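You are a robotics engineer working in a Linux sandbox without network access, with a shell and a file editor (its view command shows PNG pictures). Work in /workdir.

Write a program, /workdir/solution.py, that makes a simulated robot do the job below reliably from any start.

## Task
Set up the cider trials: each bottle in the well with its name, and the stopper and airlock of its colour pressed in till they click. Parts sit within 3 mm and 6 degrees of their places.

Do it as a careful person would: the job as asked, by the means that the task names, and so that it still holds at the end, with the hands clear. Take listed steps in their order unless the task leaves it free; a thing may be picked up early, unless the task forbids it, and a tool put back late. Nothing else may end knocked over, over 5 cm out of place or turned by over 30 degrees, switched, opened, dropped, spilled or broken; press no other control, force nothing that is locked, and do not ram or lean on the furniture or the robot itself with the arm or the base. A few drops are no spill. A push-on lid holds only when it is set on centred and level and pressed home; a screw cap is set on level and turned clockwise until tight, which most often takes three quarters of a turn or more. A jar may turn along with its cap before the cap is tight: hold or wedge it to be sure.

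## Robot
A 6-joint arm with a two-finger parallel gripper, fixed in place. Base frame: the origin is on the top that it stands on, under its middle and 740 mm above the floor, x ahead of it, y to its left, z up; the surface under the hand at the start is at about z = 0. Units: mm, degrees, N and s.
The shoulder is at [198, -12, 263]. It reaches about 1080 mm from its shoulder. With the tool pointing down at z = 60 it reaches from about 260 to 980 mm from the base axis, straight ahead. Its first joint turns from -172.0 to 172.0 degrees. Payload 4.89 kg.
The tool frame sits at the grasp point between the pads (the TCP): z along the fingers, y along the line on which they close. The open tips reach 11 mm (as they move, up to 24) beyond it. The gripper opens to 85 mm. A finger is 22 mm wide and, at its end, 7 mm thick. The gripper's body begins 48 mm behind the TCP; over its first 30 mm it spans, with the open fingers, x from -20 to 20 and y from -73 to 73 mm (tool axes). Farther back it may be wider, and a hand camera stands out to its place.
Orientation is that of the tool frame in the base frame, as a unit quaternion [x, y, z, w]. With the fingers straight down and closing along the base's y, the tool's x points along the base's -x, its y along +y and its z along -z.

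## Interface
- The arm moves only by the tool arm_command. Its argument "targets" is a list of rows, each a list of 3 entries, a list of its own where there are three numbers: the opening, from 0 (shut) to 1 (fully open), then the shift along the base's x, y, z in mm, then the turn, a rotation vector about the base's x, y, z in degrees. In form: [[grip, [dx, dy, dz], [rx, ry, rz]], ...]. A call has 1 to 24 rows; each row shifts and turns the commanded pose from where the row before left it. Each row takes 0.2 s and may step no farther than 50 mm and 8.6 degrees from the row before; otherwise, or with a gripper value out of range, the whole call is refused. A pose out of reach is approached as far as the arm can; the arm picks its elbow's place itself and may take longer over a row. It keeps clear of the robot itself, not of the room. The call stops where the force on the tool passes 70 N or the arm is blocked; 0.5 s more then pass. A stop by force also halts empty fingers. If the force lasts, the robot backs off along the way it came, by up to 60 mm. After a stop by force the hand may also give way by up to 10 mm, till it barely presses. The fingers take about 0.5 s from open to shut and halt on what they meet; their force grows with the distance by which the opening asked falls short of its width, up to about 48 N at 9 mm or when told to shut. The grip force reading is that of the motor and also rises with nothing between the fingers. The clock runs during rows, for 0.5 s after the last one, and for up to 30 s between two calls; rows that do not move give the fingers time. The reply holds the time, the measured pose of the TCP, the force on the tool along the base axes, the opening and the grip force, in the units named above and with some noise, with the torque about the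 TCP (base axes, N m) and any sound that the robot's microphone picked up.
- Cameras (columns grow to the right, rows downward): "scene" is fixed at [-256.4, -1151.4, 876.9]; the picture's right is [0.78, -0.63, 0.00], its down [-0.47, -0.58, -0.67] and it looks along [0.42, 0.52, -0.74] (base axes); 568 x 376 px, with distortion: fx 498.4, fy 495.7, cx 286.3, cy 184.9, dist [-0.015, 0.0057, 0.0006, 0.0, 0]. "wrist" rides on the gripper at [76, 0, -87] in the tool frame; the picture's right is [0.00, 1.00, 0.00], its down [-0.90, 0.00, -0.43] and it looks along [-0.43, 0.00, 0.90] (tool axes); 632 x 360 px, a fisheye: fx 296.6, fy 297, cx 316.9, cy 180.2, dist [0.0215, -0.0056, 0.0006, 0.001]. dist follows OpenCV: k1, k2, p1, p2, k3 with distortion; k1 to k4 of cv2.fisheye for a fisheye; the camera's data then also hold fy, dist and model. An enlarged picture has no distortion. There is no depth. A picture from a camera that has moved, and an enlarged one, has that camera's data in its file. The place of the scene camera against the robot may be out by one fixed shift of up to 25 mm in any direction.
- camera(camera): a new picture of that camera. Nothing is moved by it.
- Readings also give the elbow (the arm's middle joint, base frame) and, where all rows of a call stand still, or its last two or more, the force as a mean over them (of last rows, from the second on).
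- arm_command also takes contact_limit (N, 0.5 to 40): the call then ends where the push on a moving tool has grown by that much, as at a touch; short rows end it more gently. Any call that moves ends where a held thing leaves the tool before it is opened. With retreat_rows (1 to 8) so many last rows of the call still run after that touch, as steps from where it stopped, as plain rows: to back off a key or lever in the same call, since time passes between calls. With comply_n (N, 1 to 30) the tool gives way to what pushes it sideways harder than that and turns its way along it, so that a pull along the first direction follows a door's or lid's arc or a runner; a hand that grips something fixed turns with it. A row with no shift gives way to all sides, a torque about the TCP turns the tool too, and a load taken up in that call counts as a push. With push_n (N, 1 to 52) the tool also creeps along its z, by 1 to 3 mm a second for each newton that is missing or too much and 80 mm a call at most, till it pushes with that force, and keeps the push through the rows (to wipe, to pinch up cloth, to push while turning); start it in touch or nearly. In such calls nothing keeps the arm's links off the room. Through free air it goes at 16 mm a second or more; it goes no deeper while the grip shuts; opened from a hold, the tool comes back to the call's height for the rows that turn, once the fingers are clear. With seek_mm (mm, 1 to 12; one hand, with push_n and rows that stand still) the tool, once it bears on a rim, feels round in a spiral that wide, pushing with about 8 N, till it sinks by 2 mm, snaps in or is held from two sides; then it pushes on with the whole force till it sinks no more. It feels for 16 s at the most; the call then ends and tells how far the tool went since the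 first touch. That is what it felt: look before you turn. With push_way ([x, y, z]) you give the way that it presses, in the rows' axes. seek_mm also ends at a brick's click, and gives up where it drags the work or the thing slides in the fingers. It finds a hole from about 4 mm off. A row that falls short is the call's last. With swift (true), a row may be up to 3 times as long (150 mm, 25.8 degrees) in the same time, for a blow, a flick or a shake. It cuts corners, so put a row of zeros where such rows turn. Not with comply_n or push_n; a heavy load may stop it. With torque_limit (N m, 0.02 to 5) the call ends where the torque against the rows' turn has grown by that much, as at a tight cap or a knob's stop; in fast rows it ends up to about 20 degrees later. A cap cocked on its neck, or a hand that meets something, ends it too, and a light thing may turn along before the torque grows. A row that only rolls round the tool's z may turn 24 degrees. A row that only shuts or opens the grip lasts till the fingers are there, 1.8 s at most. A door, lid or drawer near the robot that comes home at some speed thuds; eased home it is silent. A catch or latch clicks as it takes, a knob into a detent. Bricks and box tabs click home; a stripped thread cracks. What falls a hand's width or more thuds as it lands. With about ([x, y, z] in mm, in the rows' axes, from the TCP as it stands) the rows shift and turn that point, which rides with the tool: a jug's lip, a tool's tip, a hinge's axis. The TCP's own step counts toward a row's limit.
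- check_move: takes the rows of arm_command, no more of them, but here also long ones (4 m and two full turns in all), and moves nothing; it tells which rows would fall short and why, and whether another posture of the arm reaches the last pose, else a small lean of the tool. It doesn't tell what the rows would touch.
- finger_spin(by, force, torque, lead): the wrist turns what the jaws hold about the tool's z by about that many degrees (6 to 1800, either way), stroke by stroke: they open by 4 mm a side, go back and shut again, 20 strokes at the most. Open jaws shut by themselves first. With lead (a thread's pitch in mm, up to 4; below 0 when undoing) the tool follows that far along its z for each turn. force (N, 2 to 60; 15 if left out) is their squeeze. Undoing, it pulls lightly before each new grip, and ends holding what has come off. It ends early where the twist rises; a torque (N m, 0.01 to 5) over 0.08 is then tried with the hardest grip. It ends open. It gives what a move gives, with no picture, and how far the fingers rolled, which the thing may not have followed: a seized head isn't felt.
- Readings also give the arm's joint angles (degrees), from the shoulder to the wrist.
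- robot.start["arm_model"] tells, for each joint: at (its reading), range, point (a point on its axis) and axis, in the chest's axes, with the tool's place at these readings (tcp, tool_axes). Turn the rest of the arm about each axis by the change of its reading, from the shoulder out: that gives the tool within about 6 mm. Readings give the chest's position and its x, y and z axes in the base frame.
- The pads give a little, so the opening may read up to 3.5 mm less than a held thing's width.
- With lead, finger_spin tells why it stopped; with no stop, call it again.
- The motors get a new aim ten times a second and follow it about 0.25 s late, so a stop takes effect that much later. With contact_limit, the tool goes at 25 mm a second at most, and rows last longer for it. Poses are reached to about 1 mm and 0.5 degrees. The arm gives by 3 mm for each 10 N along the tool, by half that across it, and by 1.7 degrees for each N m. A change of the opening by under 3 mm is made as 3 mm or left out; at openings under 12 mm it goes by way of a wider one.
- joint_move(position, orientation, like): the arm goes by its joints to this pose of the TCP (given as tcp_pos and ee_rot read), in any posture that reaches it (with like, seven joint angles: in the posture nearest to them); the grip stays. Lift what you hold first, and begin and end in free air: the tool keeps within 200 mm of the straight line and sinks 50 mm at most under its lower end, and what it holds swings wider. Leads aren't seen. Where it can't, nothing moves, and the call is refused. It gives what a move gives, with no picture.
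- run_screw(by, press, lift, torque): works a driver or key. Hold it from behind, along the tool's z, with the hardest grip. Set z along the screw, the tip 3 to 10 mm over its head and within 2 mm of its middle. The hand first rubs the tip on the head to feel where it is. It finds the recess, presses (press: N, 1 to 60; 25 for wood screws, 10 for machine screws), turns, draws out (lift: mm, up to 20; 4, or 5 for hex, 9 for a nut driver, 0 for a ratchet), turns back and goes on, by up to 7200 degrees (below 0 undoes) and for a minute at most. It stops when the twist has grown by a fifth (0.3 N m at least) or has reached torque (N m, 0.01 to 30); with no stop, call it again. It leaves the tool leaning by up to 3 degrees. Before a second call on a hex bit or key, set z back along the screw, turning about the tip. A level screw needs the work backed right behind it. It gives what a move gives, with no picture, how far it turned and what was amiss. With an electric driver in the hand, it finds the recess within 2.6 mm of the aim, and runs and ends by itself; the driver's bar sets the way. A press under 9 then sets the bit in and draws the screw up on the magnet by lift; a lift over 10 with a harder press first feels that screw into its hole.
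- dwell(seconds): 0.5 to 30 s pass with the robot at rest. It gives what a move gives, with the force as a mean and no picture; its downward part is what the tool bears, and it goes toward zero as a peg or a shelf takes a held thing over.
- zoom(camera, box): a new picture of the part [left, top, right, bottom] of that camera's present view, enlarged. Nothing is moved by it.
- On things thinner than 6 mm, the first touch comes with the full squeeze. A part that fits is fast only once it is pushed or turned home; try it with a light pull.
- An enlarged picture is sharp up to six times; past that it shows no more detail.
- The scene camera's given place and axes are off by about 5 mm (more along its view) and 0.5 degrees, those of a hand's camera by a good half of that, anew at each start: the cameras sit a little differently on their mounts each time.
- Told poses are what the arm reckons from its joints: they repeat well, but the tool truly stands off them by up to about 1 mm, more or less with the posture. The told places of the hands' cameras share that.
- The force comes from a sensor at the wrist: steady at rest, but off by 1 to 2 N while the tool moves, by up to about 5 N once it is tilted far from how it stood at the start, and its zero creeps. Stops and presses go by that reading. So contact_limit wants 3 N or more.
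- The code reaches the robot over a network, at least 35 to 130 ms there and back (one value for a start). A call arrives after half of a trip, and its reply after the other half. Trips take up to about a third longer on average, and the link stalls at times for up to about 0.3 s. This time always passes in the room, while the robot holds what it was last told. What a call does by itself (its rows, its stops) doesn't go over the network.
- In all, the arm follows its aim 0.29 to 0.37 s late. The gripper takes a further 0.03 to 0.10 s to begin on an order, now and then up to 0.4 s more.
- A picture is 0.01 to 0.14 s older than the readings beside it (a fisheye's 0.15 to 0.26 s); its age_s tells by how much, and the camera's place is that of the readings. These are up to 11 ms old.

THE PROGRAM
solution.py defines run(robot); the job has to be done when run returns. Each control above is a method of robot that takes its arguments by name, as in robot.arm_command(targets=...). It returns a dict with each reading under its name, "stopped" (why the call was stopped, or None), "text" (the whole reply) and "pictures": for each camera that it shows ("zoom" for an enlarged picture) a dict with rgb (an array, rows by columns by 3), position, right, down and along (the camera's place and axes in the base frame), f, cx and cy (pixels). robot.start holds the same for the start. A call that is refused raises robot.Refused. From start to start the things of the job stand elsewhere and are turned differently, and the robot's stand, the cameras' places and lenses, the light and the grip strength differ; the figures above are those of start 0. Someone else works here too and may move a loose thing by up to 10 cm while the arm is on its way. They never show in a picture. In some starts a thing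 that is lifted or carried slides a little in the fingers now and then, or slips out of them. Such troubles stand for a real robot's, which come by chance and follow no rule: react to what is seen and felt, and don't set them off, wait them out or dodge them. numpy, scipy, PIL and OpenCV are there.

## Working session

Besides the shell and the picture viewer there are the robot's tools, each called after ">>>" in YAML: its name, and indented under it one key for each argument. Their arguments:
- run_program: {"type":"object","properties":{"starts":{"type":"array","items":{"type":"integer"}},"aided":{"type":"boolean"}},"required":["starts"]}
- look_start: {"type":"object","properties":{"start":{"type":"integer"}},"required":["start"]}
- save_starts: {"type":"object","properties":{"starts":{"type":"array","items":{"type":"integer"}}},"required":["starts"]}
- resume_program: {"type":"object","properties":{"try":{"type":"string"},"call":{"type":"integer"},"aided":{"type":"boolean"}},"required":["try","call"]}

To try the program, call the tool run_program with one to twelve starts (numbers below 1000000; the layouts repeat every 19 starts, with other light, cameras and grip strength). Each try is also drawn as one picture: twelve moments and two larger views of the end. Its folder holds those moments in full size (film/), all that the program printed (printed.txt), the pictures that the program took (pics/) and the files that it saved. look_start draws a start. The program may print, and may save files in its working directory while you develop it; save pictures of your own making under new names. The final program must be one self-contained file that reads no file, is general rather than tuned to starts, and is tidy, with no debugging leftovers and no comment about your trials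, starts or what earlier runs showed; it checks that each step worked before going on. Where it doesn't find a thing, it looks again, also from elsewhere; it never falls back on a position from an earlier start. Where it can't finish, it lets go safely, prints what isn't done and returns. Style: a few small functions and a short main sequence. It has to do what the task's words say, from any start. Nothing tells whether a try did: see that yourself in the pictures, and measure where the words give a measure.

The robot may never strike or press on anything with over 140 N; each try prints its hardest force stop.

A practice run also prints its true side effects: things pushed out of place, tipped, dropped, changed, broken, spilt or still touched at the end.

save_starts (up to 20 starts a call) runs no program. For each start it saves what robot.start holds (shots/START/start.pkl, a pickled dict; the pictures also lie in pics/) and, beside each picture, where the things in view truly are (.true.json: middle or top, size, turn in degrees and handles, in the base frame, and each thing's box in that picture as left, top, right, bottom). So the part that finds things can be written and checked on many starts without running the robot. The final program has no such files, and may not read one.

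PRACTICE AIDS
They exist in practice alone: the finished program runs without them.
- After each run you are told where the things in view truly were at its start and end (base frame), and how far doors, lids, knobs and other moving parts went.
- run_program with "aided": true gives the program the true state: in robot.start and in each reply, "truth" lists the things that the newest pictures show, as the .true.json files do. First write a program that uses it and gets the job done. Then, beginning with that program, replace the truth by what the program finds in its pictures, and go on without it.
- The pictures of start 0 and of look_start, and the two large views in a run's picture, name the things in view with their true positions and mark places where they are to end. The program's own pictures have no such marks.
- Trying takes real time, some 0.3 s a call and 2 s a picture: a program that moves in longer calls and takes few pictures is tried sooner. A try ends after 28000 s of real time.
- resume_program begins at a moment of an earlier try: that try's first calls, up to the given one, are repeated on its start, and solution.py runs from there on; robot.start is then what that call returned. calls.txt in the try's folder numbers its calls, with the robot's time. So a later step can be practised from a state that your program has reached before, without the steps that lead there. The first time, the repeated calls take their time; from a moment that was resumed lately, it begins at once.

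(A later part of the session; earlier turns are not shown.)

>>> run_program:
  starts: [1]
  aided: true

```text
start 1: the program ran to its end; ended at 2 s after 11 calls; force stops 0; side effects: none; picture: runs/003_start1/film.png
truly, at the start (base frame, mm): sweet cider bottle middle [379.0, -359.0, 68.0], turned 102.0 degrees; dry cider bottle middle [426.0, -263.0, 68.0], turned 77.0 degrees; perry bottle middle [138.0, -613.0, 68.0], turned 138.0 degrees; red stopper middle [222.0, -668.0, 13.0], turned -153.0 degrees; red airlock middle [363.0, -436.0, 16.0], turned 116.0 degrees; yellow stopper middle [192.0, -921.0, 13.0], turned 152.0 degrees; yellow airlock middle [135.0, -511.0, 16.0], turned 34.0 degrees; green stopper middle [376.0, -686.0, 13.0], turned 79.0 degrees; green airlock middle [124.0, -786.0, 16.0], turned -135.0 degrees; airlock board middle [235.0, -765.0, 13.0], turned -90.0 degrees; leaflet middle [528.0, -727.0, 133.0], turned -88.0 degrees
truly, at the end (base frame, mm): sweet cider bottle middle [379.0, -359.0, 68.0], turned 102.0 degrees; dry cider bottle middle [426.0, -263.0, 68.0], turned 77.0 degrees; perry bottle middle [138.0, -613.0, 68.0], turned 138.0 degrees; red stopper middle [222.0, -668.0, 13.0], turned -153.0 degrees; red airlock middle [363.0, -436.0, 16.0], turned 116.0 degrees; yellow stopper middle [192.0, -921.0, 13.0], turned 152.0 degrees; yellow airlock middle [135.0, -511.0, 16.0], turned 34.0 degrees; green stopper middle [376.0, -686.0, 13.0], turned 79.0 degrees; green airlock middle [124.0, -786.0, 16.0], turned -135.0 degrees; airlock board middle [235.0, -765.0, 13.0], turned -90.0 degrees; leaflet middle [528.0, -727.0, 133.0], turned -88.0 degrees
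opper', 'centre': [192.0, -921.0, 13.0], 'size': [29.0, 28.0, 26.0], 'yaw': 152.0, 'tilt': 0, 'foot_top_z': [0.0, 26.0]}, {'name': 'yellow airlock', 'centre': [135.0, -511.0, 16.0], 'size': [34.0, 34.0, 84.0], 'yaw': 34.0, 'tilt': 89, 'foot_top_z': [-2.0, 34.0]}, {'name': 'green stopper', 'centre': [376.0, -686.0, 13.0], 'size': [29.0, 28.0, 26.0], 'yaw': 79.0, 'tilt': 0, 'foot_top_z': [0.0, 26.0]}, {'name': 'green airlock', 'centre': [124.0, -786.0, 16.0], 'size': [34.0, 34.0, 84.0], 'yaw': -135.0, 'tilt': 89, 'foot_top_z': [-2.0, 34.0]}, {'name': 'airlock board', 'centre': [235.0, -765.0, 13.0], 'size': [170.0, 100.0, 26.0], 'yaw': -90.0, 'tilt': 0, 'foot_top_z': [0.0, 26.0]}, {'name': 'leaflet', 'centre': [528.0, -727.0, 133.0], 'size': [420.0, 193.0, 265.0], 'yaw': -88.0, 'tilt': 0, 'foot_top_z': [0.0, 265.0]}]} dict_keys([])
{'stopped': None, 'text': 'taken', 'taken': '', 'truth': [{'name': 'sweet cider bottle', 'centre': [379.0, -359.0, 68.0], 'size': [56.0, 56.0, 135.0], 'yaw': 102.0, 'tilt': 0, 'foot_top_z': [0.0, 135.0]}, {'name': 'dry cider bottle', 'centre': [426.0, -263.0, 68.0], 'size': [56.0, 56.0, 135.0], 'yaw': 77.0, 'tilt': 0, 'foot_top_z': [0.0, 135.0]}, {'name': 'perry bottle', 'centre': [138.0, -613.0, 68.0], 'size': [56.0, 56.0, 135.0], 'yaw': 138.0, 'tilt': 0, 'foot_top_z': [0.0, 135.0]}, {'name': 'red stopper', 'centre': [222.0, -668.0, 13.0], 'size': [29.0, 28.0, 26.0], 'yaw': -153.0, 'tilt': 0, 'foot_top_z': [0.0, 26.0]}, {'name': 'red airlock', 'centre': [363.0, -436.0, 16.0], 'size': [34.0, 34.0, 84.0], 'yaw': 116.0, 'tilt': 89, 'foot_top_z': [-2.0, 34.0]}, {'name': 'yellow stopper', 'centre': [192.0, -921.0, 13.0], 'size': [29.0, 28.0, 26.0], 'yaw': 152.0, 'tilt': 0, 'foot_top_z': [0.0, 26.0]}, {'name': 'yellow airlock', 'centre': [135.0, -511.0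, 16.0], 'size': [34.0, 34.0, 84.0], 'yaw': 34.0, 'tilt': 89, 'foot_top_z': [-2.0, 34.0]}, {'name': 'green stopper', 'centre': [376.0, -686.0, 13.0], 'size': [29.0, 28.0, 26.0], 'yaw': 79.0, 'tilt': 0, 'foot_top_z': [0.0, 26.0]}, {'name': 'green airlock', 'centre': [124.0, -786.0, 16.0], 'size': [34.0, 34.0, 84.0], 'yaw': -135.0, 'tilt': 89, 'foot_top_z': [-2.0, 34.0]}, {'name': 'airlock board', 'centre': [235.0, -765.0, 13.0], 'size': [170.0, 100.0, 26.0], 'yaw': -90.0, 'tilt': 0, 'foot_top_z': [0.0, 26.0]}, {'name': 'leaflet', 'centre': [528.0, -727.0, 133.0], 'size': [420.0, 193.0, 265.0], 'yaw': -88.0, 'tilt': 0, 'foot_top_z': [0.0, 265.0]}]} dict_keys(['wrist'])
['Refused', 'start']
```

```bash
cd /workdir; ls -R runs/003_start1; cut -c1-700 runs/003_start1/printed.txt; cat runs/003_start1/calls.txt; python3 - <<'E'
t=open('/workdir/runs/003_start1/printed.txt').read().split('\n')
for l in t: 
    i=l.find("'truth'"); print(l[:i] if i>0 else '')
E
```

```text
runs/003_start1:
board_zoom.png
calls.txt
film
film.png
leaf1_zoom.png
leaf2_zoom.png
leaf3_zoom.png
leaf_zoom.png
pics
printed.txt
rack_zoom.png
solution.py
wb_zoom.png
wr_zoom.png

runs/003_start1/film:
00_0s.png
01_0s.png
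02_0s.png
03_0s.png
04_0s.png
05_0s.png
06_2s.png
07_2s.png
08_2s.png
09_2s.png
10_2s.png
11_2s.png

runs/003_start1/pics:
000_scene.json
000_scene.png
000_wrist.json
000_wrist.png
001_zoom.json
001_zoom.png
002_zoom.json
002_zoom.png
003_zoom.json
003_zoom.png
004_zoom.json
004_zoom.png
005_zoom.json
005_zoom.png
006_zoom.json
006_zoom.png
007_zoom.json
007_zoom.png
008_zoom.json
008_zoom.png
011_wrist.json
011_wrist.png
[{'name': 'sweet cider bottle', 'centre': [379.0, -359.0, 68.0], 'size': [56.0, 56.0, 135.0], 'yaw': 102.0, 'tilt': 0, 'foot_top_z': [0.0, 135.0]}, {'name': 'dry cider bottle', 'centre': [426.0, -263.0, 68.0], 'size': [56.0, 56.0, 135.0], 'yaw': 77.0, 'tilt': 0, 'foot_top_z': [0.0, 135.0]}, {'name': 'perry bottle', 'centre': [138.0, -613.0, 68.0], 'size': [56.0, 56.0, 135.0], 'yaw': 138.0, 'tilt': 0, 'foot_top_z': [0.0, 135.0]}, {'name': 'red stopper', 'centre': [222.0, -668.0, 13.0], 'size': [29.0, 28.0, 26.0], 'yaw': -153.0, 'tilt': 0, 'foot_top_z': [0.0, 26.0]}, {'name': 'red airlock', 'centre': [363.0, -436.0, 16.0], 'size': [34.0, 34.0, 84.0], 'yaw': 116.0, 'tilt': 89, 'foot_top_z': [-2
{'stopped': None, 'text': '1.77 times; it has an f, cx and cy of its own', '1.77 times; it has an f, cx and cy of its own': '', 'truth': [{'name': 'sweet cider bottle', 'centre': [379.0, -359.0, 68.0], 'size': [56.0, 56.0, 135.0], 'yaw': 102.0, 'tilt': 0, 'foot_top_z': [0.0, 135.0]}, {'name': 'dry cider bottle', 'centre': [426.0, -263.0, 68.0], 'size': [56.0, 56.0, 135.0], 'yaw': 77.0, 'tilt': 0, 'foot_top_z': [0.0, 135.0]}, {'name': 'perry bottle', 'centre': [138.0, -613.0, 68.0], 'size': [56.0, 56.0, 135.0], 'yaw': 138.0, 'tilt': 0, 'foot_top_z': [0.0, 135.0]}, {'name': 'red stopper', 'centre': [222.0, -668.0, 13.0], 'size': [29.0, 28.0, 26.0], 'yaw': -153.0, 'tilt':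 0, 'foot_top_z': [0.0,
{'zoom': {'position': array([ -366.2, -1128. ,   641.9]), 'right': array([ 0.6703, -0.7421,  0.    ]), 'down': array([-0.4352, -0.3931, -0.81  ]), 'along': array([ 0.6011,  0.5429, -0.5864]), 'f': 893.1, 'cx': 48.2, 'cy': 277.9, 'age_s': 0.062}}
{'zoom': {'position': array([  88.4, -605.7,  396.5]), 'right': array([-1.e-03,  1.e+00, -4.e-04]), 'down': array([0.9029, 0.001 , 0.43  ]), 'along': array([ 4.300e-01,  1.000e-04, -9.029e-01]), 'f': 727.3, 'cx': 698.1, 'cy': 510.6, 'age_s': 0.239, 'rgb': (632, 632, 3)}}
{'stopped': None, 'text': "clock: 1.9\ntcp_pos: [165.9, -604.8, 320.0]\nee_rot: [0.0, 1.0, 0.0, 0.0]\ncontact_force: [0.0, -0.2, -0.5]\nwrist_torque: [0.03, 0.01, -0.02]\ngripper_width: 85.2\ngrasp_force: 0.1\njoint angles: [-92.7, 16.7, 0.0, 89.3, 106.0, 90.0, -92.7]\nelbow: [60.9, -121.9, 669.9]\njoints allow a turn about the tool's z of: [260.0, -80.0]\nchest position: [-0.0, 0.0, 262.9]\nchest axes: [[1.0, 0.0, 0.0], [0.0, 1.0, 0.0], [0.0, 0.0, 1.0]]", 'clock': 1.9, 'tcp_pos': [165.9, -604.8, 320.0], 'ee_rot': [0.0, 1.0, 0.0, 0.0], 'contact_force': [0.0, -0.2, -0.5], 'wrist_torque': [0.03, 0.01, -0.02], 'gripper_width': 85.2, 'grasp_force': 0.1, 'joint angles': [-92.7, 16.7, 0.0, 89.3, 1
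{'stopped': None, 'text': 'would fall short: row 1 (row 1: joint 3 at its end (1 is at the shoulder); short by 340.0 mm and 0.0 degrees; no clear posture reaches the last pose from here)', 'would fall short': 'row 1 (row 1: joint 3 at its end (1 is at the shoulder); short by 340.0 mm and 0.0 degrees; no clear posture reaches the last pose from here)', 'truth': [{'name': 'sweet cider bottle', 'centre': [379.0, -359.0, 68.0], 'size': [56.0, 56.0, 135.0], 'yaw': 102.0, 'tilt': 0, 'foot_top_z': [0.0, 135.0]}, {'name': 'dry cider bottle', 'centre': [426.0, -263.0, 68.0], 'size': [56.0, 56.0, 135.0], 'yaw': 77.0, 'tilt': 0, 'foot_top_z': [0.0, 135.0]}, {'name': 'perry bottle', 'centre': [138.0, -6
{'stopped': None, 'text': 'taken', 'taken': '', 'truth': [{'name': 'sweet cider bottle', 'centre': [379.0, -359.0, 68.0], 'size': [56.0, 56.0, 135.0], 'yaw': 102.0, 'tilt': 0, 'foot_top_z': [0.0, 135.0]}, {'name': 'dry cider bottle', 'centre': [426.0, -263.0, 68.0], 'size': [56.0, 56.0, 135.0], 'yaw': 77.0, 'tilt': 0, 'foot_top_z': [0.0, 135.0]}, {'name': 'perry bottle', 'centre': [138.0, -613.0, 68.0], 'size': [56.0, 56.0, 135.0], 'yaw': 138.0, 'tilt': 0, 'foot_top_z': [0.0, 135.0]}, {'name': 'red stopper', 'centre': [222.0, -668.0, 13.0], 'size': [29.0, 28.0, 26.0], 'yaw': -153.0, 'tilt': 0, 'foot_top_z': [0.0, 26.0]}, {'name': 'red airlock', 'centre': [363.0, -436.0, 16.0], 'size': [34.0,
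['Refused', 'start']
1 0.1 s zoom
2 0.2 s zoom
3 0.3 s zoom
4 0.5 s zoom
5 0.6 s zoom
6 0.7 s zoom
7 0.8 s zoom
8 1.0 s zoom
9 1.9 s arm_command
10 2.1 s check_move
11 2.2 s camera

{'stopped': None, 'text': '1.77 times; it has an f, cx and cy of its own', '1.77 times; it has an f, cx and cy of its own': '', 


{'stopped': None, 'text': "clock: 1.9\ntcp_pos: [165.9, -604.8, 320.0]\nee_rot: [0.0, 1.0, 0.0, 0.0]\ncontact_force: [0.0, -0.2, -0.5]\nwrist_torque: [0.03, 0.01, -0.02]\ngripper_width: 85.2\ngrasp_force: 0.1\njoint angles: [-92.7, 16.7, 0.0, 89.3, 106.0, 90.0, -92.7]\nelbow: [60.9, -121.9, 669.9]\njoints allow a turn about the tool's z of: [260.0, -80.0]\nchest position: [-0.0, 0.0, 262.9]\nchest axes: [[1.0, 0.0, 0.0], [0.0, 1.0, 0.0], [0.0, 0.0, 1.0]]", 'clock': 1.9, 'tcp_pos': [165.9, -604.8, 320.0], 'ee_rot': [0.0, 1.0, 0.0, 0.0], 'contact_force': [0.0, -0.2, -0.5], 'wrist_torque': [0.03, 0.01, -0.02], 'gripper_width': 85.2, 'grasp_force': 0.1, 'joint angles': [-92.7, 16.7, 0.0, 89.3, 106.0, 90.0, -92.7], 'elbow': [60.9, -121.9, 669.9], "joints allow a turn about the tool's z of": [260.0, -80.0], 'chest position': [-0.0, 0.0, 262.9], 'chest axes': [[1.0, 0.0, 0.0], [0.0, 1.0, 0.0], [0.0, 0.0, 1.0]], 
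{'stopped': None, 'text': 'would fall short: row 1 (row 1: joint 3 at its end (1 is at the shoulder); short by 340.0 mm and 0.0 degrees; no clear posture reaches the last pose from here)', 'would fall short': 'row 1 (row 1: joint 3 at its end (1 is at the shoulder); short by 340.0 mm and 0.0 degrees; no clear posture reaches the last pose from here)', 
{'stopped': None, 'text': 'taken', 'taken': '', 
```

View /workdir/runs/003_start1/film.png

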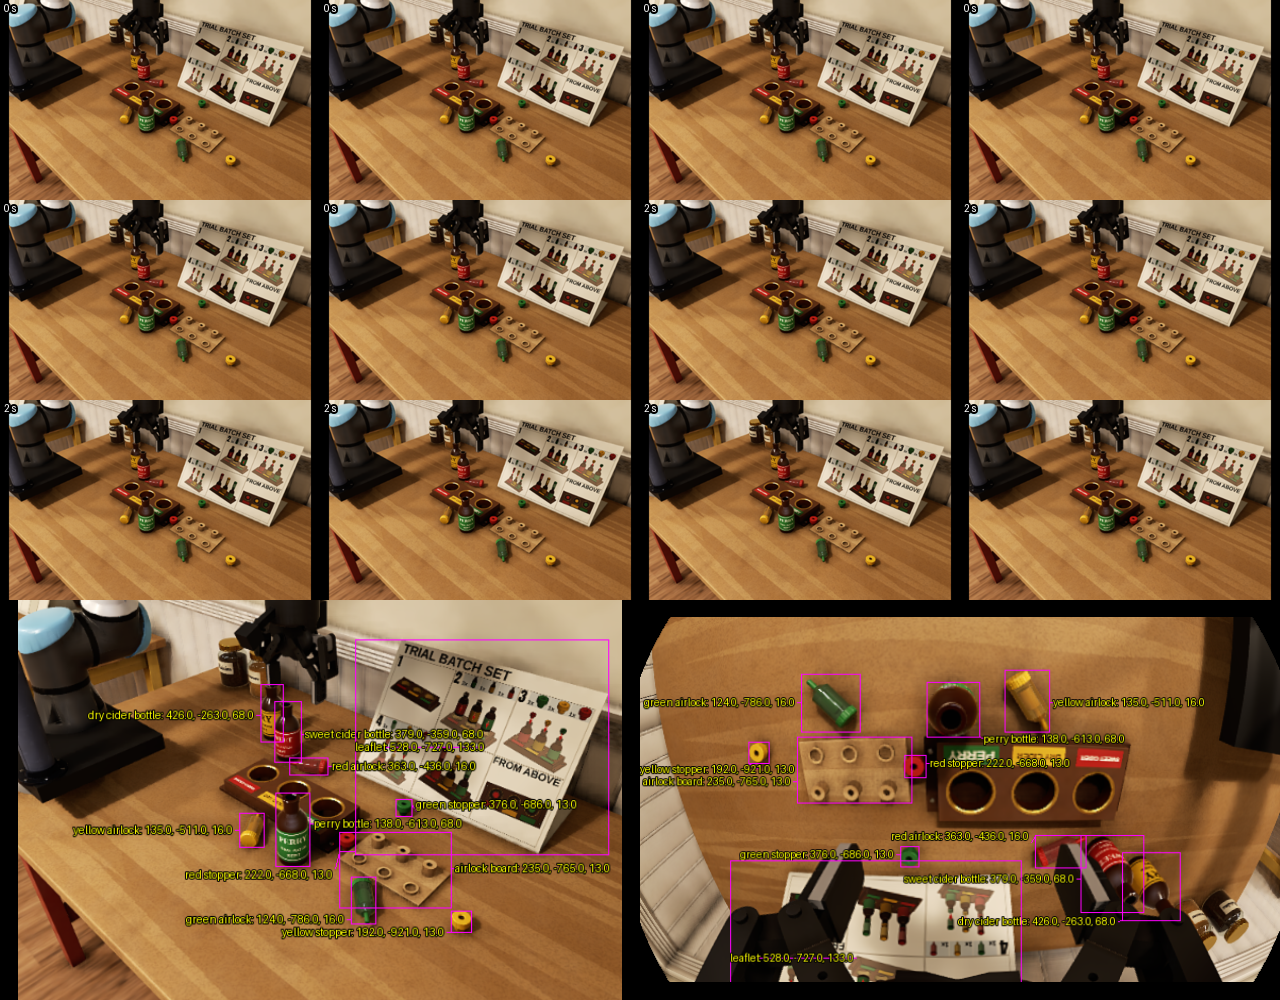

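```bash
cd /workdir; cat > dev/tile.py <<'E'
import sys, cv2, numpy as np
# usage: tile.py out cols height files...
out, cols, H = sys.argv[1], int(sys.argv[2]), int(sys.argv[3])
ims=[]
for f in sys.argv[4:]:
    im=cv2.imread(f); s=H/im.shape[0]
    im=cv2.resize(im,(int(im.shape[1]*s),H),interpolation=cv2.INTER_AREA if s<1 else cv2.INTER_CUBIC)
    cv2.putText(im,'/'.join(f.split('/')[-1:]).replace('.png',''),(3,14),0,0.45,(255,255,0),1); ims.append(im)
W=max(i.shape[1] for i in ims)
ims=[cv2.copyMakeBorder(i,0,0,0,W-i.shape[1],0) for i in ims]
while len(ims)%cols: ims.append(np.zeros_like(ims[0]))
cv2.imwrite(out,np.vstack([np.hstack(ims[i:i+cols]) for i in range(0,len(ims),cols)]))
E
cd runs/003_start1; python3 ../../dev/tile.py ../../dev/t.png 3 480 leaf_zoom.png leaf2_zoom.png leaf3_zoom.png board_zoom.png wb_zoom.png wr_zoom.png; file *.png; cat pics/007_zoom.json
```

```text
{"position": [88.4, -605.7, 396.5], "right": [-0.001, 1.0, -0.0004], "down": [0.9029, 0.001, 0.43], "along": [0.43, 0.0001, -0.9029], "f": 727.3, "cx": 698.1, "cy": 510.6, "age_s": 0.239}bash: file: command not found
```

View /workdir/dev/t.png

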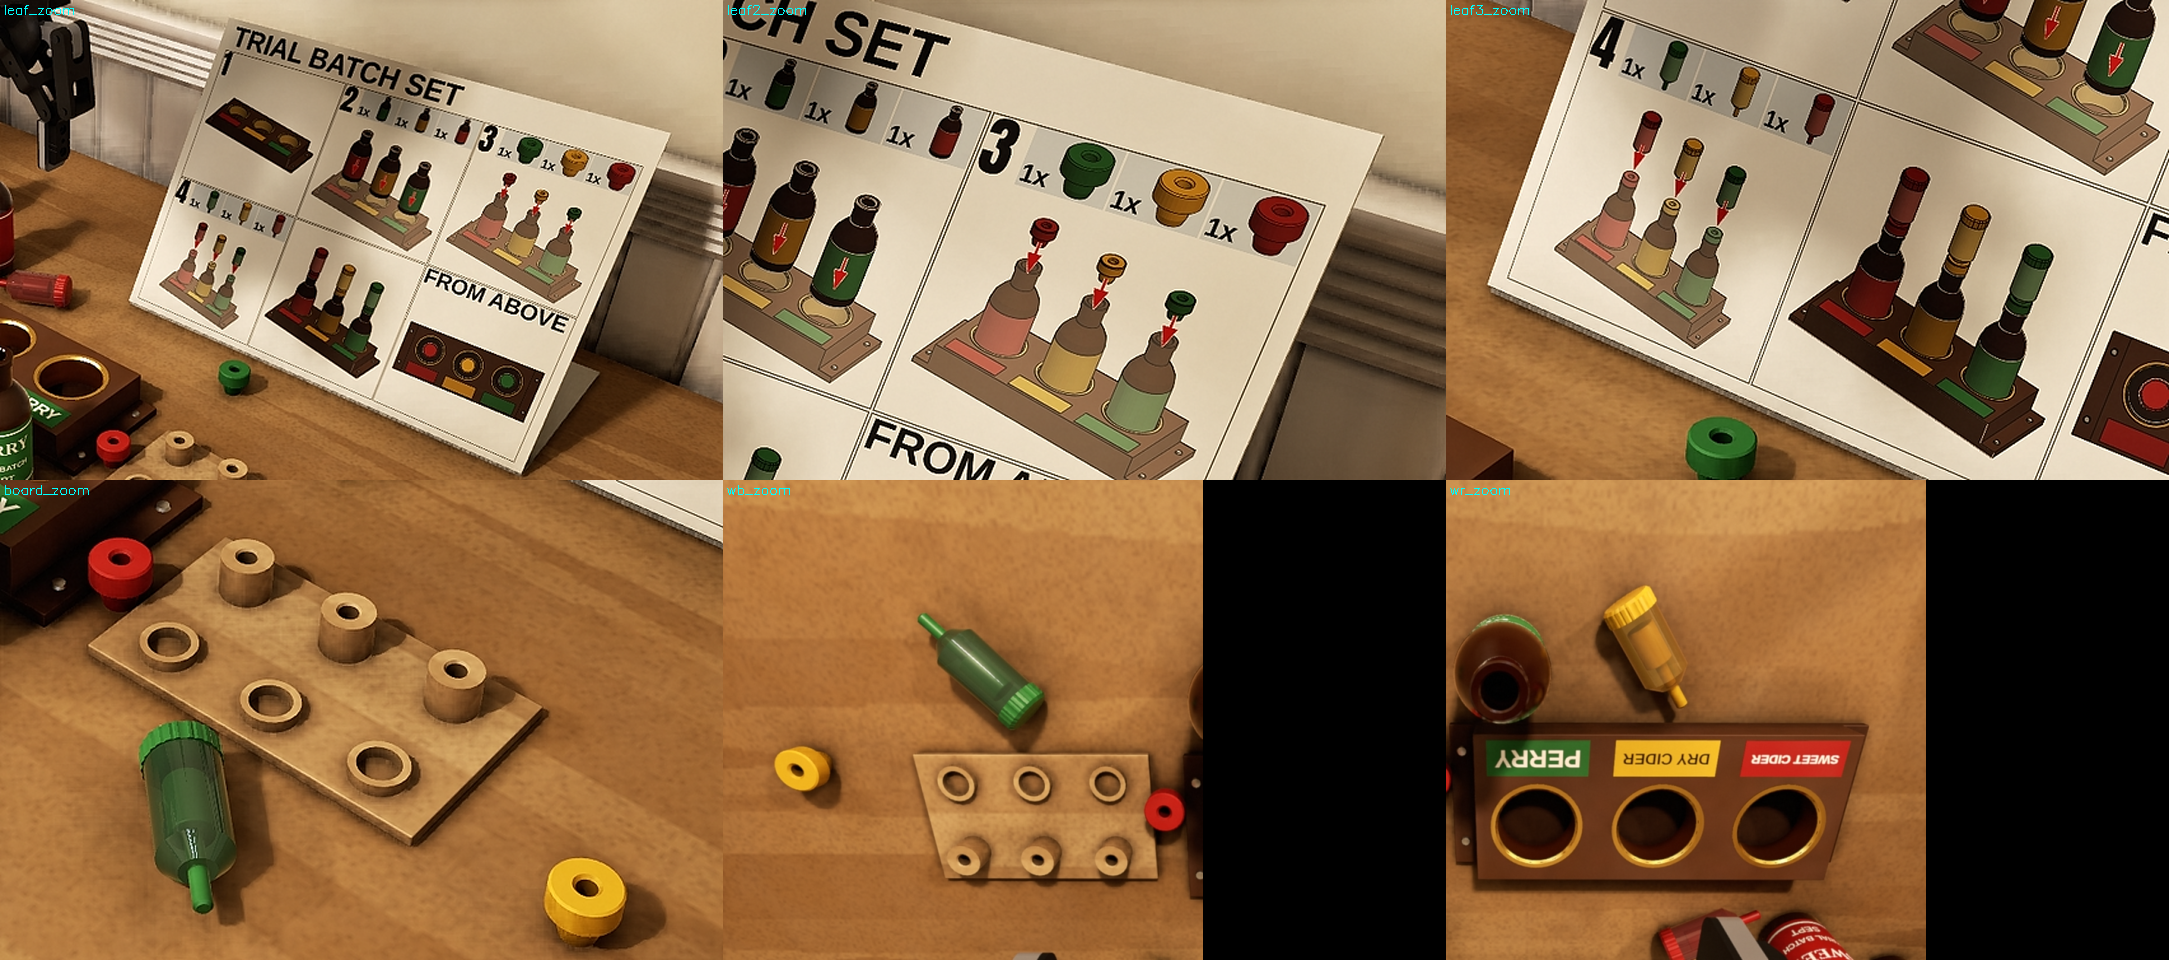

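```bash
cd /workdir; python3 - <<'E'
import pickle, numpy as np
from scipy.spatial.transform import Rotation as Rot
np.set_printoptions(precision=3,suppress=True,linewidth=200)
for s in [0,1,2,3,4,9,14,16]:
    d=pickle.load(open(f'shots/{s}/start.pkl','rb')); m=d['arm_model']
    w=d['pictures']['wrist']; R=Rot.from_quat(d['ee_rot']).as_matrix()
    print(s,d['ee_rot'],d['chest position'],m['point'][0],m['range'],'|',R.T@(w['position']-d['tcp_pos']),R.T@w['along'],w['f'],w['cx'],w['cy'],w['dist'],w['rgb'].shape)
    P=np.array(m['point']); print('   ',np.linalg.norm(np.diff(np.vstack([P,m['tcp']]),axis=0),axis=1))
E
```

```text
0 [0.0, 1.0, 0.0, 0.0] [0.1, -0.0, 263.1] [60.0, 0.0, 0.0] [[-170.0, 170.0], [-95.0, 112.0], [0.0, 0.0], [2.0, 164.0], [-66.0, 273.0], [-170.0, 170.0], [-175.0, 175.0]] | [ 77.6   0.2 -86.6] [-0.431  0.     0.902] 296.6 316.9 180.2 [ 0.021 -0.006  0.001  0.001] (360, 632, 3)
    [137.988   0.    444.755 392.007 126.943 141.459 142.   ]
1 [0.0, 1.0, 0.0, 0.0] [-0.0, 0.0, 262.9] [60.0, 0.0, 0.0] [[-170.0, 170.0], [-95.0, 112.0], [0.0, 0.0], [2.0, 164.0], [-66.0, 273.0], [-170.0, 170.0], [-175.0, 175.0]] | [ 77.4  -0.9 -86.7] [-0.43   0.     0.903] 296.6 316.9 180.2 [ 0.021 -0.006  0.001  0.001] (360, 632, 3)
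    [137.949   0.    444.772 391.968 126.942 141.429 142.1  ]
2 [0.0, 1.0, 0.0, 0.0] [-0.1, -0.0, 262.9] [60.0, 0.0, 0.0] [[-170.0, 170.0], [-95.0, 112.0], [0.0, 0.0], [2.0, 164.0], [-66.0, 273.0], [-170.0, 170.0], [-175.0, 175.0]] | [ 75.3  -0.9 -86.6] [-0.431 -0.001  0.902] 296.6 316.9 180.2 [ 0.021 -0.006  0.001  0.001] (360, 632, 3)
    [137.953   0.    444.73  392.004 126.964 141.38  142.   ]
3 [0.001, 1.0, -0.001, 0.001] [-0.2, -0.1, 263.1] [60.0, 0.0, 0.0] [[-170.0, 170.0], [-95.0, 112.0], [0.0, 0.0], [2.0, 164.0], [-66.0, 273.0], [-170.0, 170.0], [-175.0, 175.0]] | [ 77.427  -0.128 -86.655] [-0.429  0.002  0.903] 296.6 316.9 180.2 [ 0.021 -0.006  0.001  0.001] (360, 632, 3)
    [138.001   0.    444.754 392.03  127.001 141.422 142.   ]
4 [0.0, 1.0, 0.0, 0.0] [-0.1, -0.1, 263.1] [60.0, 0.0, 0.0] [[-170.0, 170.0], [-95.0, 112.0], [0.0, 0.0], [2.0, 164.0], [-66.0, 273.0], [-170.0, 170.0], [-175.0, 175.0]] | [ 75.5   1.3 -86.8] [-0.43  -0.002  0.903] 296.6 316.9 180.2 [ 0.021 -0.006  0.001  0.001] (360, 632, 3)
    [138.002   0.    444.777 391.953 127.042 141.359 142.1  ]
9 [0.0, 1.0, -0.001, -0.001] [0.0, -0.1, 263.0] [60.0, 0.0, 0.0] [[-170.0, 170.0], [-95.0, 112.0], [0.0, 0.0], [2.0, 164.0], [-66.0, 273.0], [-170.0, 170.0], [-175.0, 175.0]] | [ 75.874   1.026 -86.851] [-0.43   0.001  0.903] 296.6 316.9 180.2 [ 0.021 -0.006  0.001  0.001] (360, 632, 3)
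    [137.992   0.    444.681 392.064 127.065 141.428 142.1  ]
14 [-0.002, 1.0, 0.002, -0.001] [0.2, -0.1, 263.0] [60.0, 0.0, 0.0] [[-170.0, 170.0], [-95.0, 112.0], [0.0, 0.0], [2.0, 164.0], [-66.0, 273.0], [-170.0, 170.0], [-175.0, 175.0]] | [ 77.777  -0.643 -86.449] [-0.431  0.     0.902] 296.6 316.9 180.2 [ 0.021 -0.006  0.001  0.001] (360, 632, 3)
    [137.994   0.    444.742 391.957 127.038 141.42  142.001]
16 [0.0, 1.0, 0.001, 0.0] [-0.1, -0.0, 263.1] [60.0, 0.0, 0.0] [[-170.0, 170.0], [-95.0, 112.0], [0.0, 0.0], [2.0, 164.0], [-66.0, 273.0], [-170.0, 170.0], [-175.0, 175.0]] | [ 77.5    -0.627 -86.601] [-0.429 -0.     0.903] 296.6 316.9 180.2 [ 0.021 -0.006  0.001  0.001] (360, 632, 3)
    [138.018   0.    444.79  391.999 127.016 141.5   142.   ]
```

View /workdir/dev/m_wrist1.png

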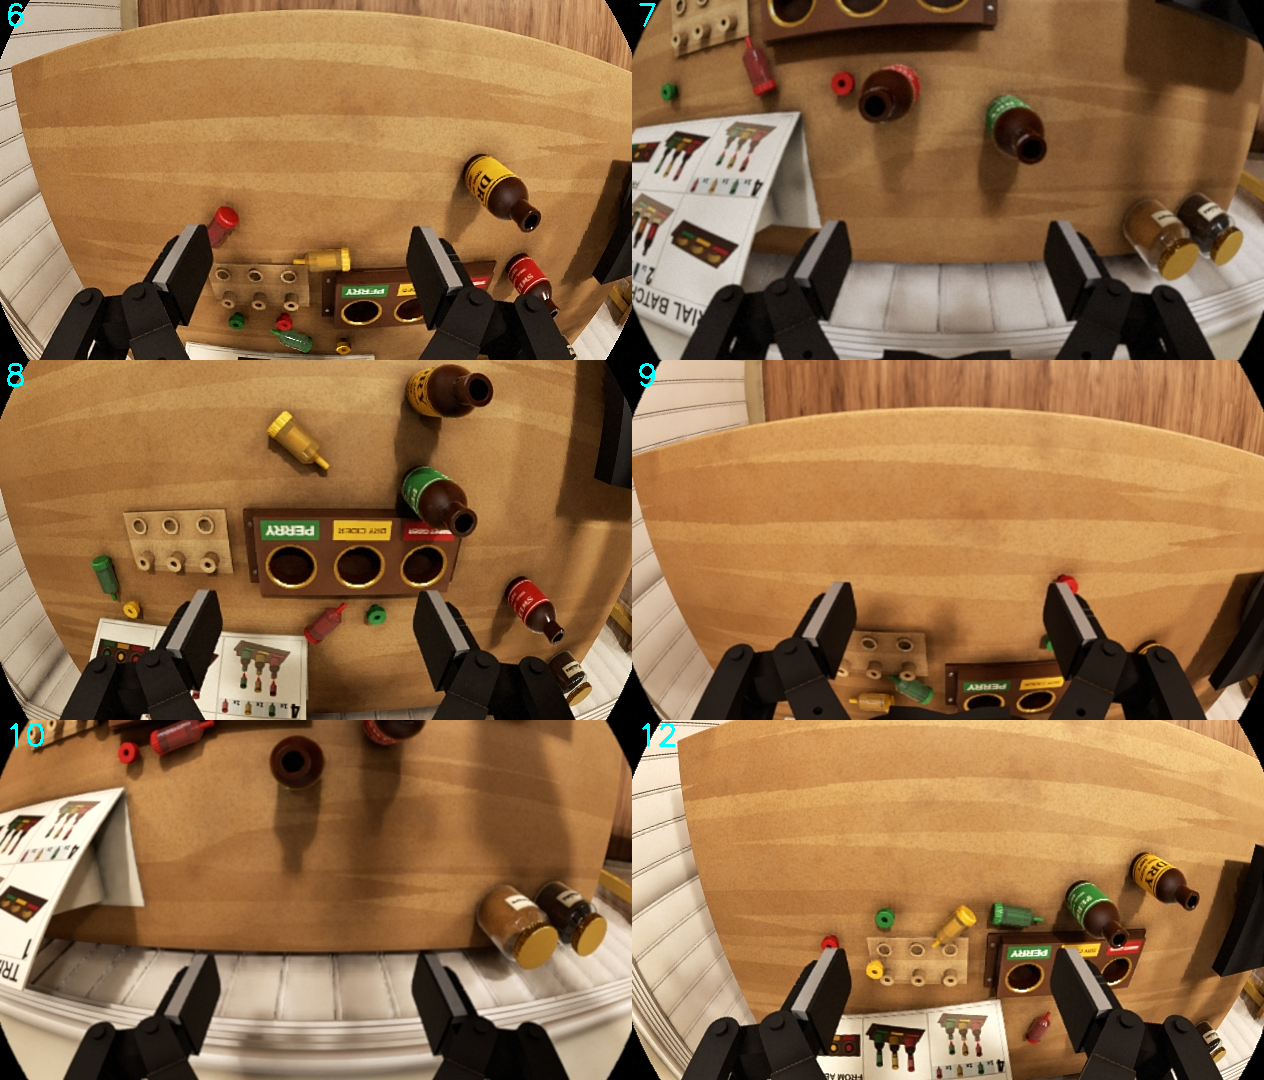

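```bash
cd /workdir; cat > dev/base.py <<'E'
import numpy as np, cv2, pickle
from scipy.spatial.transform import Rotation as Rot
np.set_printoptions(precision=2,suppress=True,linewidth=200)
UP=np.array([0,0,1.])
def unit(v):
    v=np.asarray(v,float); return v/np.linalg.norm(v,axis=-1,keepdims=True)
def pose(R,p):
    T=np.eye(4); T[:3,:3]=R; T[:3,3]=p; return T
def shifted(T,d):
    T=T.copy(); T[:3,3]+=d; return T
def turn(axis,deg): return Rot.from_rotvec(unit(axis)*np.radians(deg)).as_matrix()
def down(yaw): return turn(UP,yaw)@np.diag([-1.,1,-1])
J=[0,1,3,4,5,6]
class Arm:
    def __init__(s,robot):
        s.robot=robot; m=robot.start['arm_model']; c=np.array(robot.start['chest position'])
        s.q0=np.array(m['at'])[J]; s.ax=unit(np.array(m['axis'])[J]); s.pt=np.array(m['point'])[J]+c
        s.lim=np.array(m['range'])[J]; s.T0=pose(Rot.from_matrix(np.array(m['tool_axes']).T).as_matrix(),m['tcp']+c)
        s.grip=1.; s.take(robot.start); s.n=0
    def take(s,r):
        s.r=r
        if 'tcp_pos' in r:
            s.T=pose(Rot.from_quat(r['ee_rot']).as_matrix(),r['tcp_pos']); s.q=np.array(r['joint angles'])[J]
        if 'truth' in r: s.truth={**getattr(s,'truth',{}),**{t['name']:t for t in r['truth']}}
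        return r
    def fk(s,q):
        M=np.eye(4); P=[];A=[]
        for a,p,d in zip(s.ax,s.pt,q-s.q0):
            P.append(M[:3,:3]@p+M[:3,3]);A.append(M[:3,:3]@a)
            R=turn(a,d); M=M@pose(R,p-R@p)
        return M@s.T0,np.array(P),np.array(A)
    def ik(s,T):
        az=np.degrees(np.arctan2(T[1,3],T[0,3]-60))
        q=np.array([az-12,15,90,105,90,0.])
        F=s.fk(q)[0]; q[5]+=np.degrees(np.arctan2(F[:3,1]@T[:3,0],F[:3,0]@T[:3,0]))*np.sign(s.ax[5]@s.T0[:3,2])
        for i in range(60):
            F,P,A=s.fk(q); e=np.r_[T[:3,3]-F[:3,3],300*Rot.from_matrix(T[:3,:3]@F[:3,:3].T).as_rotvec()]
            if np.abs(e).max()<.01: break
            Jm=np.c_[np.cross(A,F[:3,3]-P),300*A].T
            d=np.degrees(np.linalg.solve(Jm.T@Jm+10*np.eye(6),Jm.T@e)); q=q+d/max(1,np.abs(d).max()/20)
        else: return None
        q[5]=(q[5]+180)%360-180
        return q if np.all((q>s.lim[:,0]+2)&(q<s.lim[:,1]-2)) else None
    def rows(s,Ts,step=45,rot=8):
        rows=[];A=s.T
        for B in Ts:
            d=B[:3,3]-A[:3,3]; w=np.degrees(Rot.from_matrix(B[:3,:3]@A[:3,:3].T).as_rotvec())
            n=int(max(np.linalg.norm(d)/step,np.linalg.norm(w)/rot))+1
            rows+=[[s.grip,(d/n).tolist(),(w/n).tolist()]]*n; A=B
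        return rows
    def send(s,rows,**k):
        for i in range(0,len(rows),24):
            r=s.take(s.robot.arm_command(targets=rows[i:i+24],**k))
            if r['stopped']: print('STOP',r['stopped']); break
        return r
    def line(s,T,step=45,**k): return s.send(s.rows([T],step),**k)
    def go(s,T):
        q=s.ik(T)
        if q is None: print('no ik',T[:3,3]); return False
        n=int(np.abs(q-s.q).max()/6)+1
        s.send(s.rows([s.fk(s.q+(q-s.q)*i/n)[0] for i in range(1,n)]+[T]))
        s.line(T); return True
    def jaw(s,w):
        s.grip=float(np.clip(w/85,0,1)); return s.send([[s.grip,[0,0,0],[0,0,0]]]*2)
    def st(s,tag=''):
        r=s.r; print(tag,'t',r.get('clock'),'p',r.get('tcp_pos'),'F',r.get('contact_force'),'M',r.get('wrist_torque'),'w',r.get('gripper_width'),'gf',r.get('grasp_force'),{k:v for k,v in r.items() if k not in('truth','pictures','text','clock','tcp_pos','ee_rot','contact_force','wrist_torque','gripper_width','grasp_force','joint angles','elbow','chest position','chest axes',"joints allow a turn about the tool's z of") and v is not None})
    def shot(s,name,box=None,cam='wrist'):
        r=s.take(s.robot.zoom(camera=cam,box=[int(b) for b in box]) if box is not None else s.robot.camera(camera=cam))
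        p=dict(list(r['pictures'].values())[0]); p['T']=s.T; p['truth']=r.get('truth')
        pickle.dump(p,open(f'{name}.pkl','wb')); cv2.imwrite(f'{name}.png',p['rgb'][:,:,::-1]); return p
    def zoom_at(s,name,P,rad,cam='wrist'):
        c=dict(s.robot.start['pictures'][cam])
        if cam=='wrist':
            c['position']=s.T[:3,:3]@CAM+s.T[:3,3]
            for k,v in zip(('right','down','along'),CAMR.T): c[k]=s.T[:3,:3]@v
        v=np.array([c['right'],c['down'],c['along']])@(P-c['position']); r=np.hypot(v[0],v[1])
        u=np.array([c['cx'],c['cy']])+c['f']*v[:2]*(np.arctan2(r,v[2])/r if cam=='wrist' else 1/v[2]); h=rad*c['f']/np.linalg.norm(v)
        return s.shot(name,[u[0]-h,u[1]-h,u[0]+h,u[1]+h],cam)
CAM=np.array([76,0,-87.]); CAMR=np.array([[0,1,0],[-.903,0,-.43],[-.43,0,.903]]).T
def view(P,dist,yaw,tilt,off=12):
    """tool pose: sight line to P leans tilt deg from the vertical; P seen off deg above picture centre"""
    R=down(yaw); R=turn(R[:,1],25.5-off-tilt)@R
    sight=R@(CAMR@np.array([0,-np.sin(np.radians(off)),np.cos(np.radians(off))]))
    return pose(R,np.asarray(P)-dist*sight-R@CAM)
E
cat > dev/e1.py <<'E'
def run(robot):
    a=Arm(robot); tr=a.truth
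    # accumulation test
    for i in range(3):
        a.send([[1,[0.3,0,0],[0,0,0]]]); a.st()
    C=lambda n: np.array(a.truth[n]['centre'])
    def look(name,P,dist,yaw,tilt,rad):
        T=view(P,dist,yaw,tilt)
        H=shifted(a.T,[0,0,max(0,300-a.T[2,3])]); 
        if a.ik(H) is not None: a.line(H)
        if not a.go(shifted(T,[0,0,max(0,300-T[2,3])])): return
        a.line(T); a.line(T); print(name,T[:3,3],a.T[:3,3],a.q)
        a.zoom_at(name,P,rad)
    look('al_top',C('green airlock'),220,-90,0,55)
    look('al_top2',C('green airlock'),220,-45,0,55)
    look('yal_top',C('yellow airlock'),260,-90,0,55)
    look('st_top',C('green stopper'),220,-90,0,25)
    look('st_side',C('green stopper'),260,0,55,25)
    look('bo_side',C('perry bottle'),330,0,65,80)
    look('bo_top',C('perry bottle')+[0,0,67],220,0,0,35)
    for yaw in (0,-90,-170,90):
        look(f'rack{yaw}',np.array([255,-520,35]),420,yaw,0,170)
    look('rack_side',np.array([255,-520,35]),420,-90,55,170)
    look('board',C('airlock board'),300,-90,0,110)
    a.shot('full')
E
cat dev/base.py dev/e1.py > solution.py
```

```text
(no output)
```

>>> run_program:
  starts: [1]
  aided: true

```text
start 1: the program crashed; ended at 37 s after 29 calls; force stops 0; side effects: none; picture: runs/004_start1/film.png
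truly, at the start (base frame, mm): sweet cider bottle middle [379.0, -359.0, 68.0], turned 102.0 degrees; dry cider bottle middle [426.0, -263.0, 68.0], turned 77.0 degrees; perry bottle middle [138.0, -613.0, 68.0], turned 138.0 degrees; red stopper middle [222.0, -668.0, 13.0], turned -153.0 degrees; red airlock middle [363.0, -436.0, 16.0], turned 116.0 degrees; yellow stopper middle [192.0, -921.0, 13.0], turned 152.0 degrees; yellow airlock middle [135.0, -511.0, 16.0], turned 34.0 degrees; green stopper middle [376.0, -686.0, 13.0], turned 79.0 degrees; green airlock middle [124.0, -786.0, 16.0], turned -135.0 degrees; airlock board middle [235.0, -765.0, 13.0], turned -90.0 degrees; leaflet middle [528.0, -727.0, 133.0], turned -88.0 degrees
truly, at the end (base frame, mm): sweet cider bottle middle [379.0, -359.0, 68.0], turned 102.0 degrees; dry cider bottle middle [426.0, -263.0, 68.0], turned 77.0 degrees; perry bottle middle [138.0, -613.0, 68.0], turned 138.0 degrees; red stopper middle [222.0, -668.0, 13.0], turned -153.0 degrees; red airlock middle [363.0, -436.0, 16.0], turned 116.0 degrees; yellow stopper middle [192.0, -921.0, 13.0], turned 152.0 degrees; yellow airlock middle [135.0, -511.0, 16.0], turned 34.0 degrees; green stopper middle [376.0, -686.0, 13.0], turned 79.0 degrees; green airlock middle [124.0, -786.0, 16.0], turned -135.0 degrees; airlock board middle [235.0, -765.0, 13.0], turned -90.0 degrees
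 t 0.9 p [165.8, -604.8, 309.7] F [-0.1, 0.0, -0.2] M [0.0, -0.01, 0.0] w 85.2 gf 0.1 {}
 t 1.9 p [165.8, -604.8, 309.7] F [-0.4, -0.1, 0.1] M [0.02, -0.05, 0.0] w 85.2 gf 0.0 {}
 t 2.8 p [167.1, -604.9, 309.9] F [0.1, -0.2, -0.2] M [0.02, 0.01, -0.01] w 85.2 gf 0.1 {}
no ik [ 124.   -839.73  300.  ]
no ik [ 161.99 -823.99  300.  ]
yal_top [ 135.   -564.76  173.7 ] [ 135.3 -565.3  173.9] [-95.3  26.1  96.7 109.   91.5  -5. ]
st_top [ 376.   -739.73  130.7 ] [ 375.9 -740.   131.3] [-77.3  59.7  43.2  89.7  87.2  12.5]
st_side [ 277.65 -686.    147.49] [ 277.6 -685.9  147.8] [-96.5  40.   89.6 124.1  48.7 -98.6]
bo_side [ -45.64 -613.    213.  ] [ 105.9 -671.2  291.6] [-111.5   29.9   79.6   88.3   50.1 -119.2]
Traceback (most recent call last):
  File "solution.py", line 103, in run
    look('bo_side',C('perry bottle'),330,0,65,80)
    ~~~~^^^^^^^^^^^^^^^^^^^^^^^^^^^^^^^^^^^^^^^^^
  File "solution.py", line 97, in look
    a.zoom_at(name,P,rad)
    ~~~~~~~~~^^^^^^^^^^^^
  File "solution.py", line 78, in zoom_at
    return s.shot(name,[u[0]-h,u[1]-h,u[0]+h,u[1]+h],cam)
           ~~~~~~^^^^^^^^^^^^^^^^^^^^^^^^^^^^^^^^^^^^^^^^
  File "solution.py", line 68, in shot
    r=s.take(s.robot.zoom(camera=cam,box=[int(b) for b in box]) if box is not None else s.robot.camera(camera=cam))
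             ~~~~~~~~~~~~^^^^^^^^^^^^^^^^^^^^^^^^^^^^^^^^^^^^^^
Refused: -95 is not a number from 0 to 360
```

```bash
cd /workdir; ls runs; cut -c1-250 runs/004*/printed.txt
```

```text
002_start1
003_start1
004_start1
 t 0.9 p [165.8, -604.8, 309.7] F [-0.1, 0.0, -0.2] M [0.0, -0.01, 0.0] w 85.2 gf 0.1 {}
 t 1.9 p [165.8, -604.8, 309.7] F [-0.4, -0.1, 0.1] M [0.02, -0.05, 0.0] w 85.2 gf 0.0 {}
 t 2.8 p [167.1, -604.9, 309.9] F [0.1, -0.2, -0.2] M [0.02, 0.01, -0.01] w 85.2 gf 0.1 {}
no ik [ 124.   -839.73  300.  ]
no ik [ 161.99 -823.99  300.  ]
yal_top [ 135.   -564.76  173.7 ] [ 135.3 -565.3  173.9] [-95.3  26.1  96.7 109.   91.5  -5. ]
st_top [ 376.   -739.73  130.7 ] [ 375.9 -740.   131.3] [-77.3  59.7  43.2  89.7  87.2  12.5]
st_side [ 277.65 -686.    147.49] [ 277.6 -685.9  147.8] [-96.5  40.   89.6 124.1  48.7 -98.6]
bo_side [ -45.64 -613.    213.  ] [ 105.9 -671.2  291.6] [-111.5   29.9   79.6   88.3   50.1 -119.2]
Traceback (most recent call last):
  File "solution.py", line 103, in run
    look('bo_side',C('perry bottle'),330,0,65,80)
    ~~~~^^^^^^^^^^^^^^^^^^^^^^^^^^^^^^^^^^^^^^^^^
  File "solution.py", line 97, in look
    a.zoom_at(name,P,rad)
    ~~~~~~~~~^^^^^^^^^^^^
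  File "solution.py", line 78, in zoom_at
    return s.shot(name,[u[0]-h,u[1]-h,u[0]+h,u[1]+h],cam)
           ~~~~~~^^^^^^^^^^^^^^^^^^^^^^^^^^^^^^^^^^^^^^^^
  File "solution.py", line 68, in shot
    r=s.take(s.robot.zoom(camera=cam,box=[int(b) for b in box]) if box is not None else s.robot.camera(camera=cam))
             ~~~~~~~~~~~~^^^^^^^^^^^^^^^^^^^^^^^^^^^^^^^^^^^^^^
Refused: -95 is not a number from 0 to 360
```

```bash
cd /workdir; python3 - <<'E'
s=open('dev/base.py').read()
s=s.replace("""            if r['stopped']: print('STOP',r['stopped']); break
""","""            ex=extra(r)
            if ex: print('   EXTRA',ex,r['tcp_pos'],r['joint angles'])
            if r['stopped']: break
""")
s=s.replace("class Arm:","""def extra(r): return {k:v for k,v in r.items() if k not in('truth','pictures','text','clock','tcp_pos','ee_rot','contact_force','wrist_torque','gripper_width','grasp_force','joint angles','elbow','chest position','chest axes',"joints allow a turn about the tool's z of") and v is not None}
class Arm:""")
s=s.replace("return s.shot(name,[u[0]-h,u[1]-h,u[0]+h,u[1]+h],cam)","H,W=c['rgb'].shape[:2]; return s.shot(name,np.clip([u[0]-h,u[1]-h,u[0]+h,u[1]+h],0,[W,H,W,H]),cam)")
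s=s.replace("if q is None: print('no ik',T[:3,3]); return False","if q is None: print('no ik',T[:3,3]); return False\n        s.line(s.T) if 0 else 0")
open('dev/base.py','w').write(s)
s=open('dev/e1.py').read()
s=s.replace("        a.zoom_at(name,P,rad)","        try: a.zoom_at(name,P,rad)\n        except robot.Refused as e: print(e)")
s=s.replace("look('al_top',C('green airlock'),220,-90,0,55)","look('al_top',C('green airlock'),220,90,0,55)").replace("220,-45,0,55","220,135,0,55").replace("300-","260-")
open('dev/e1.py','w').write(s)
E
cat dev/base.py dev/e1.py > solution.py
```

```text
(no output)
```

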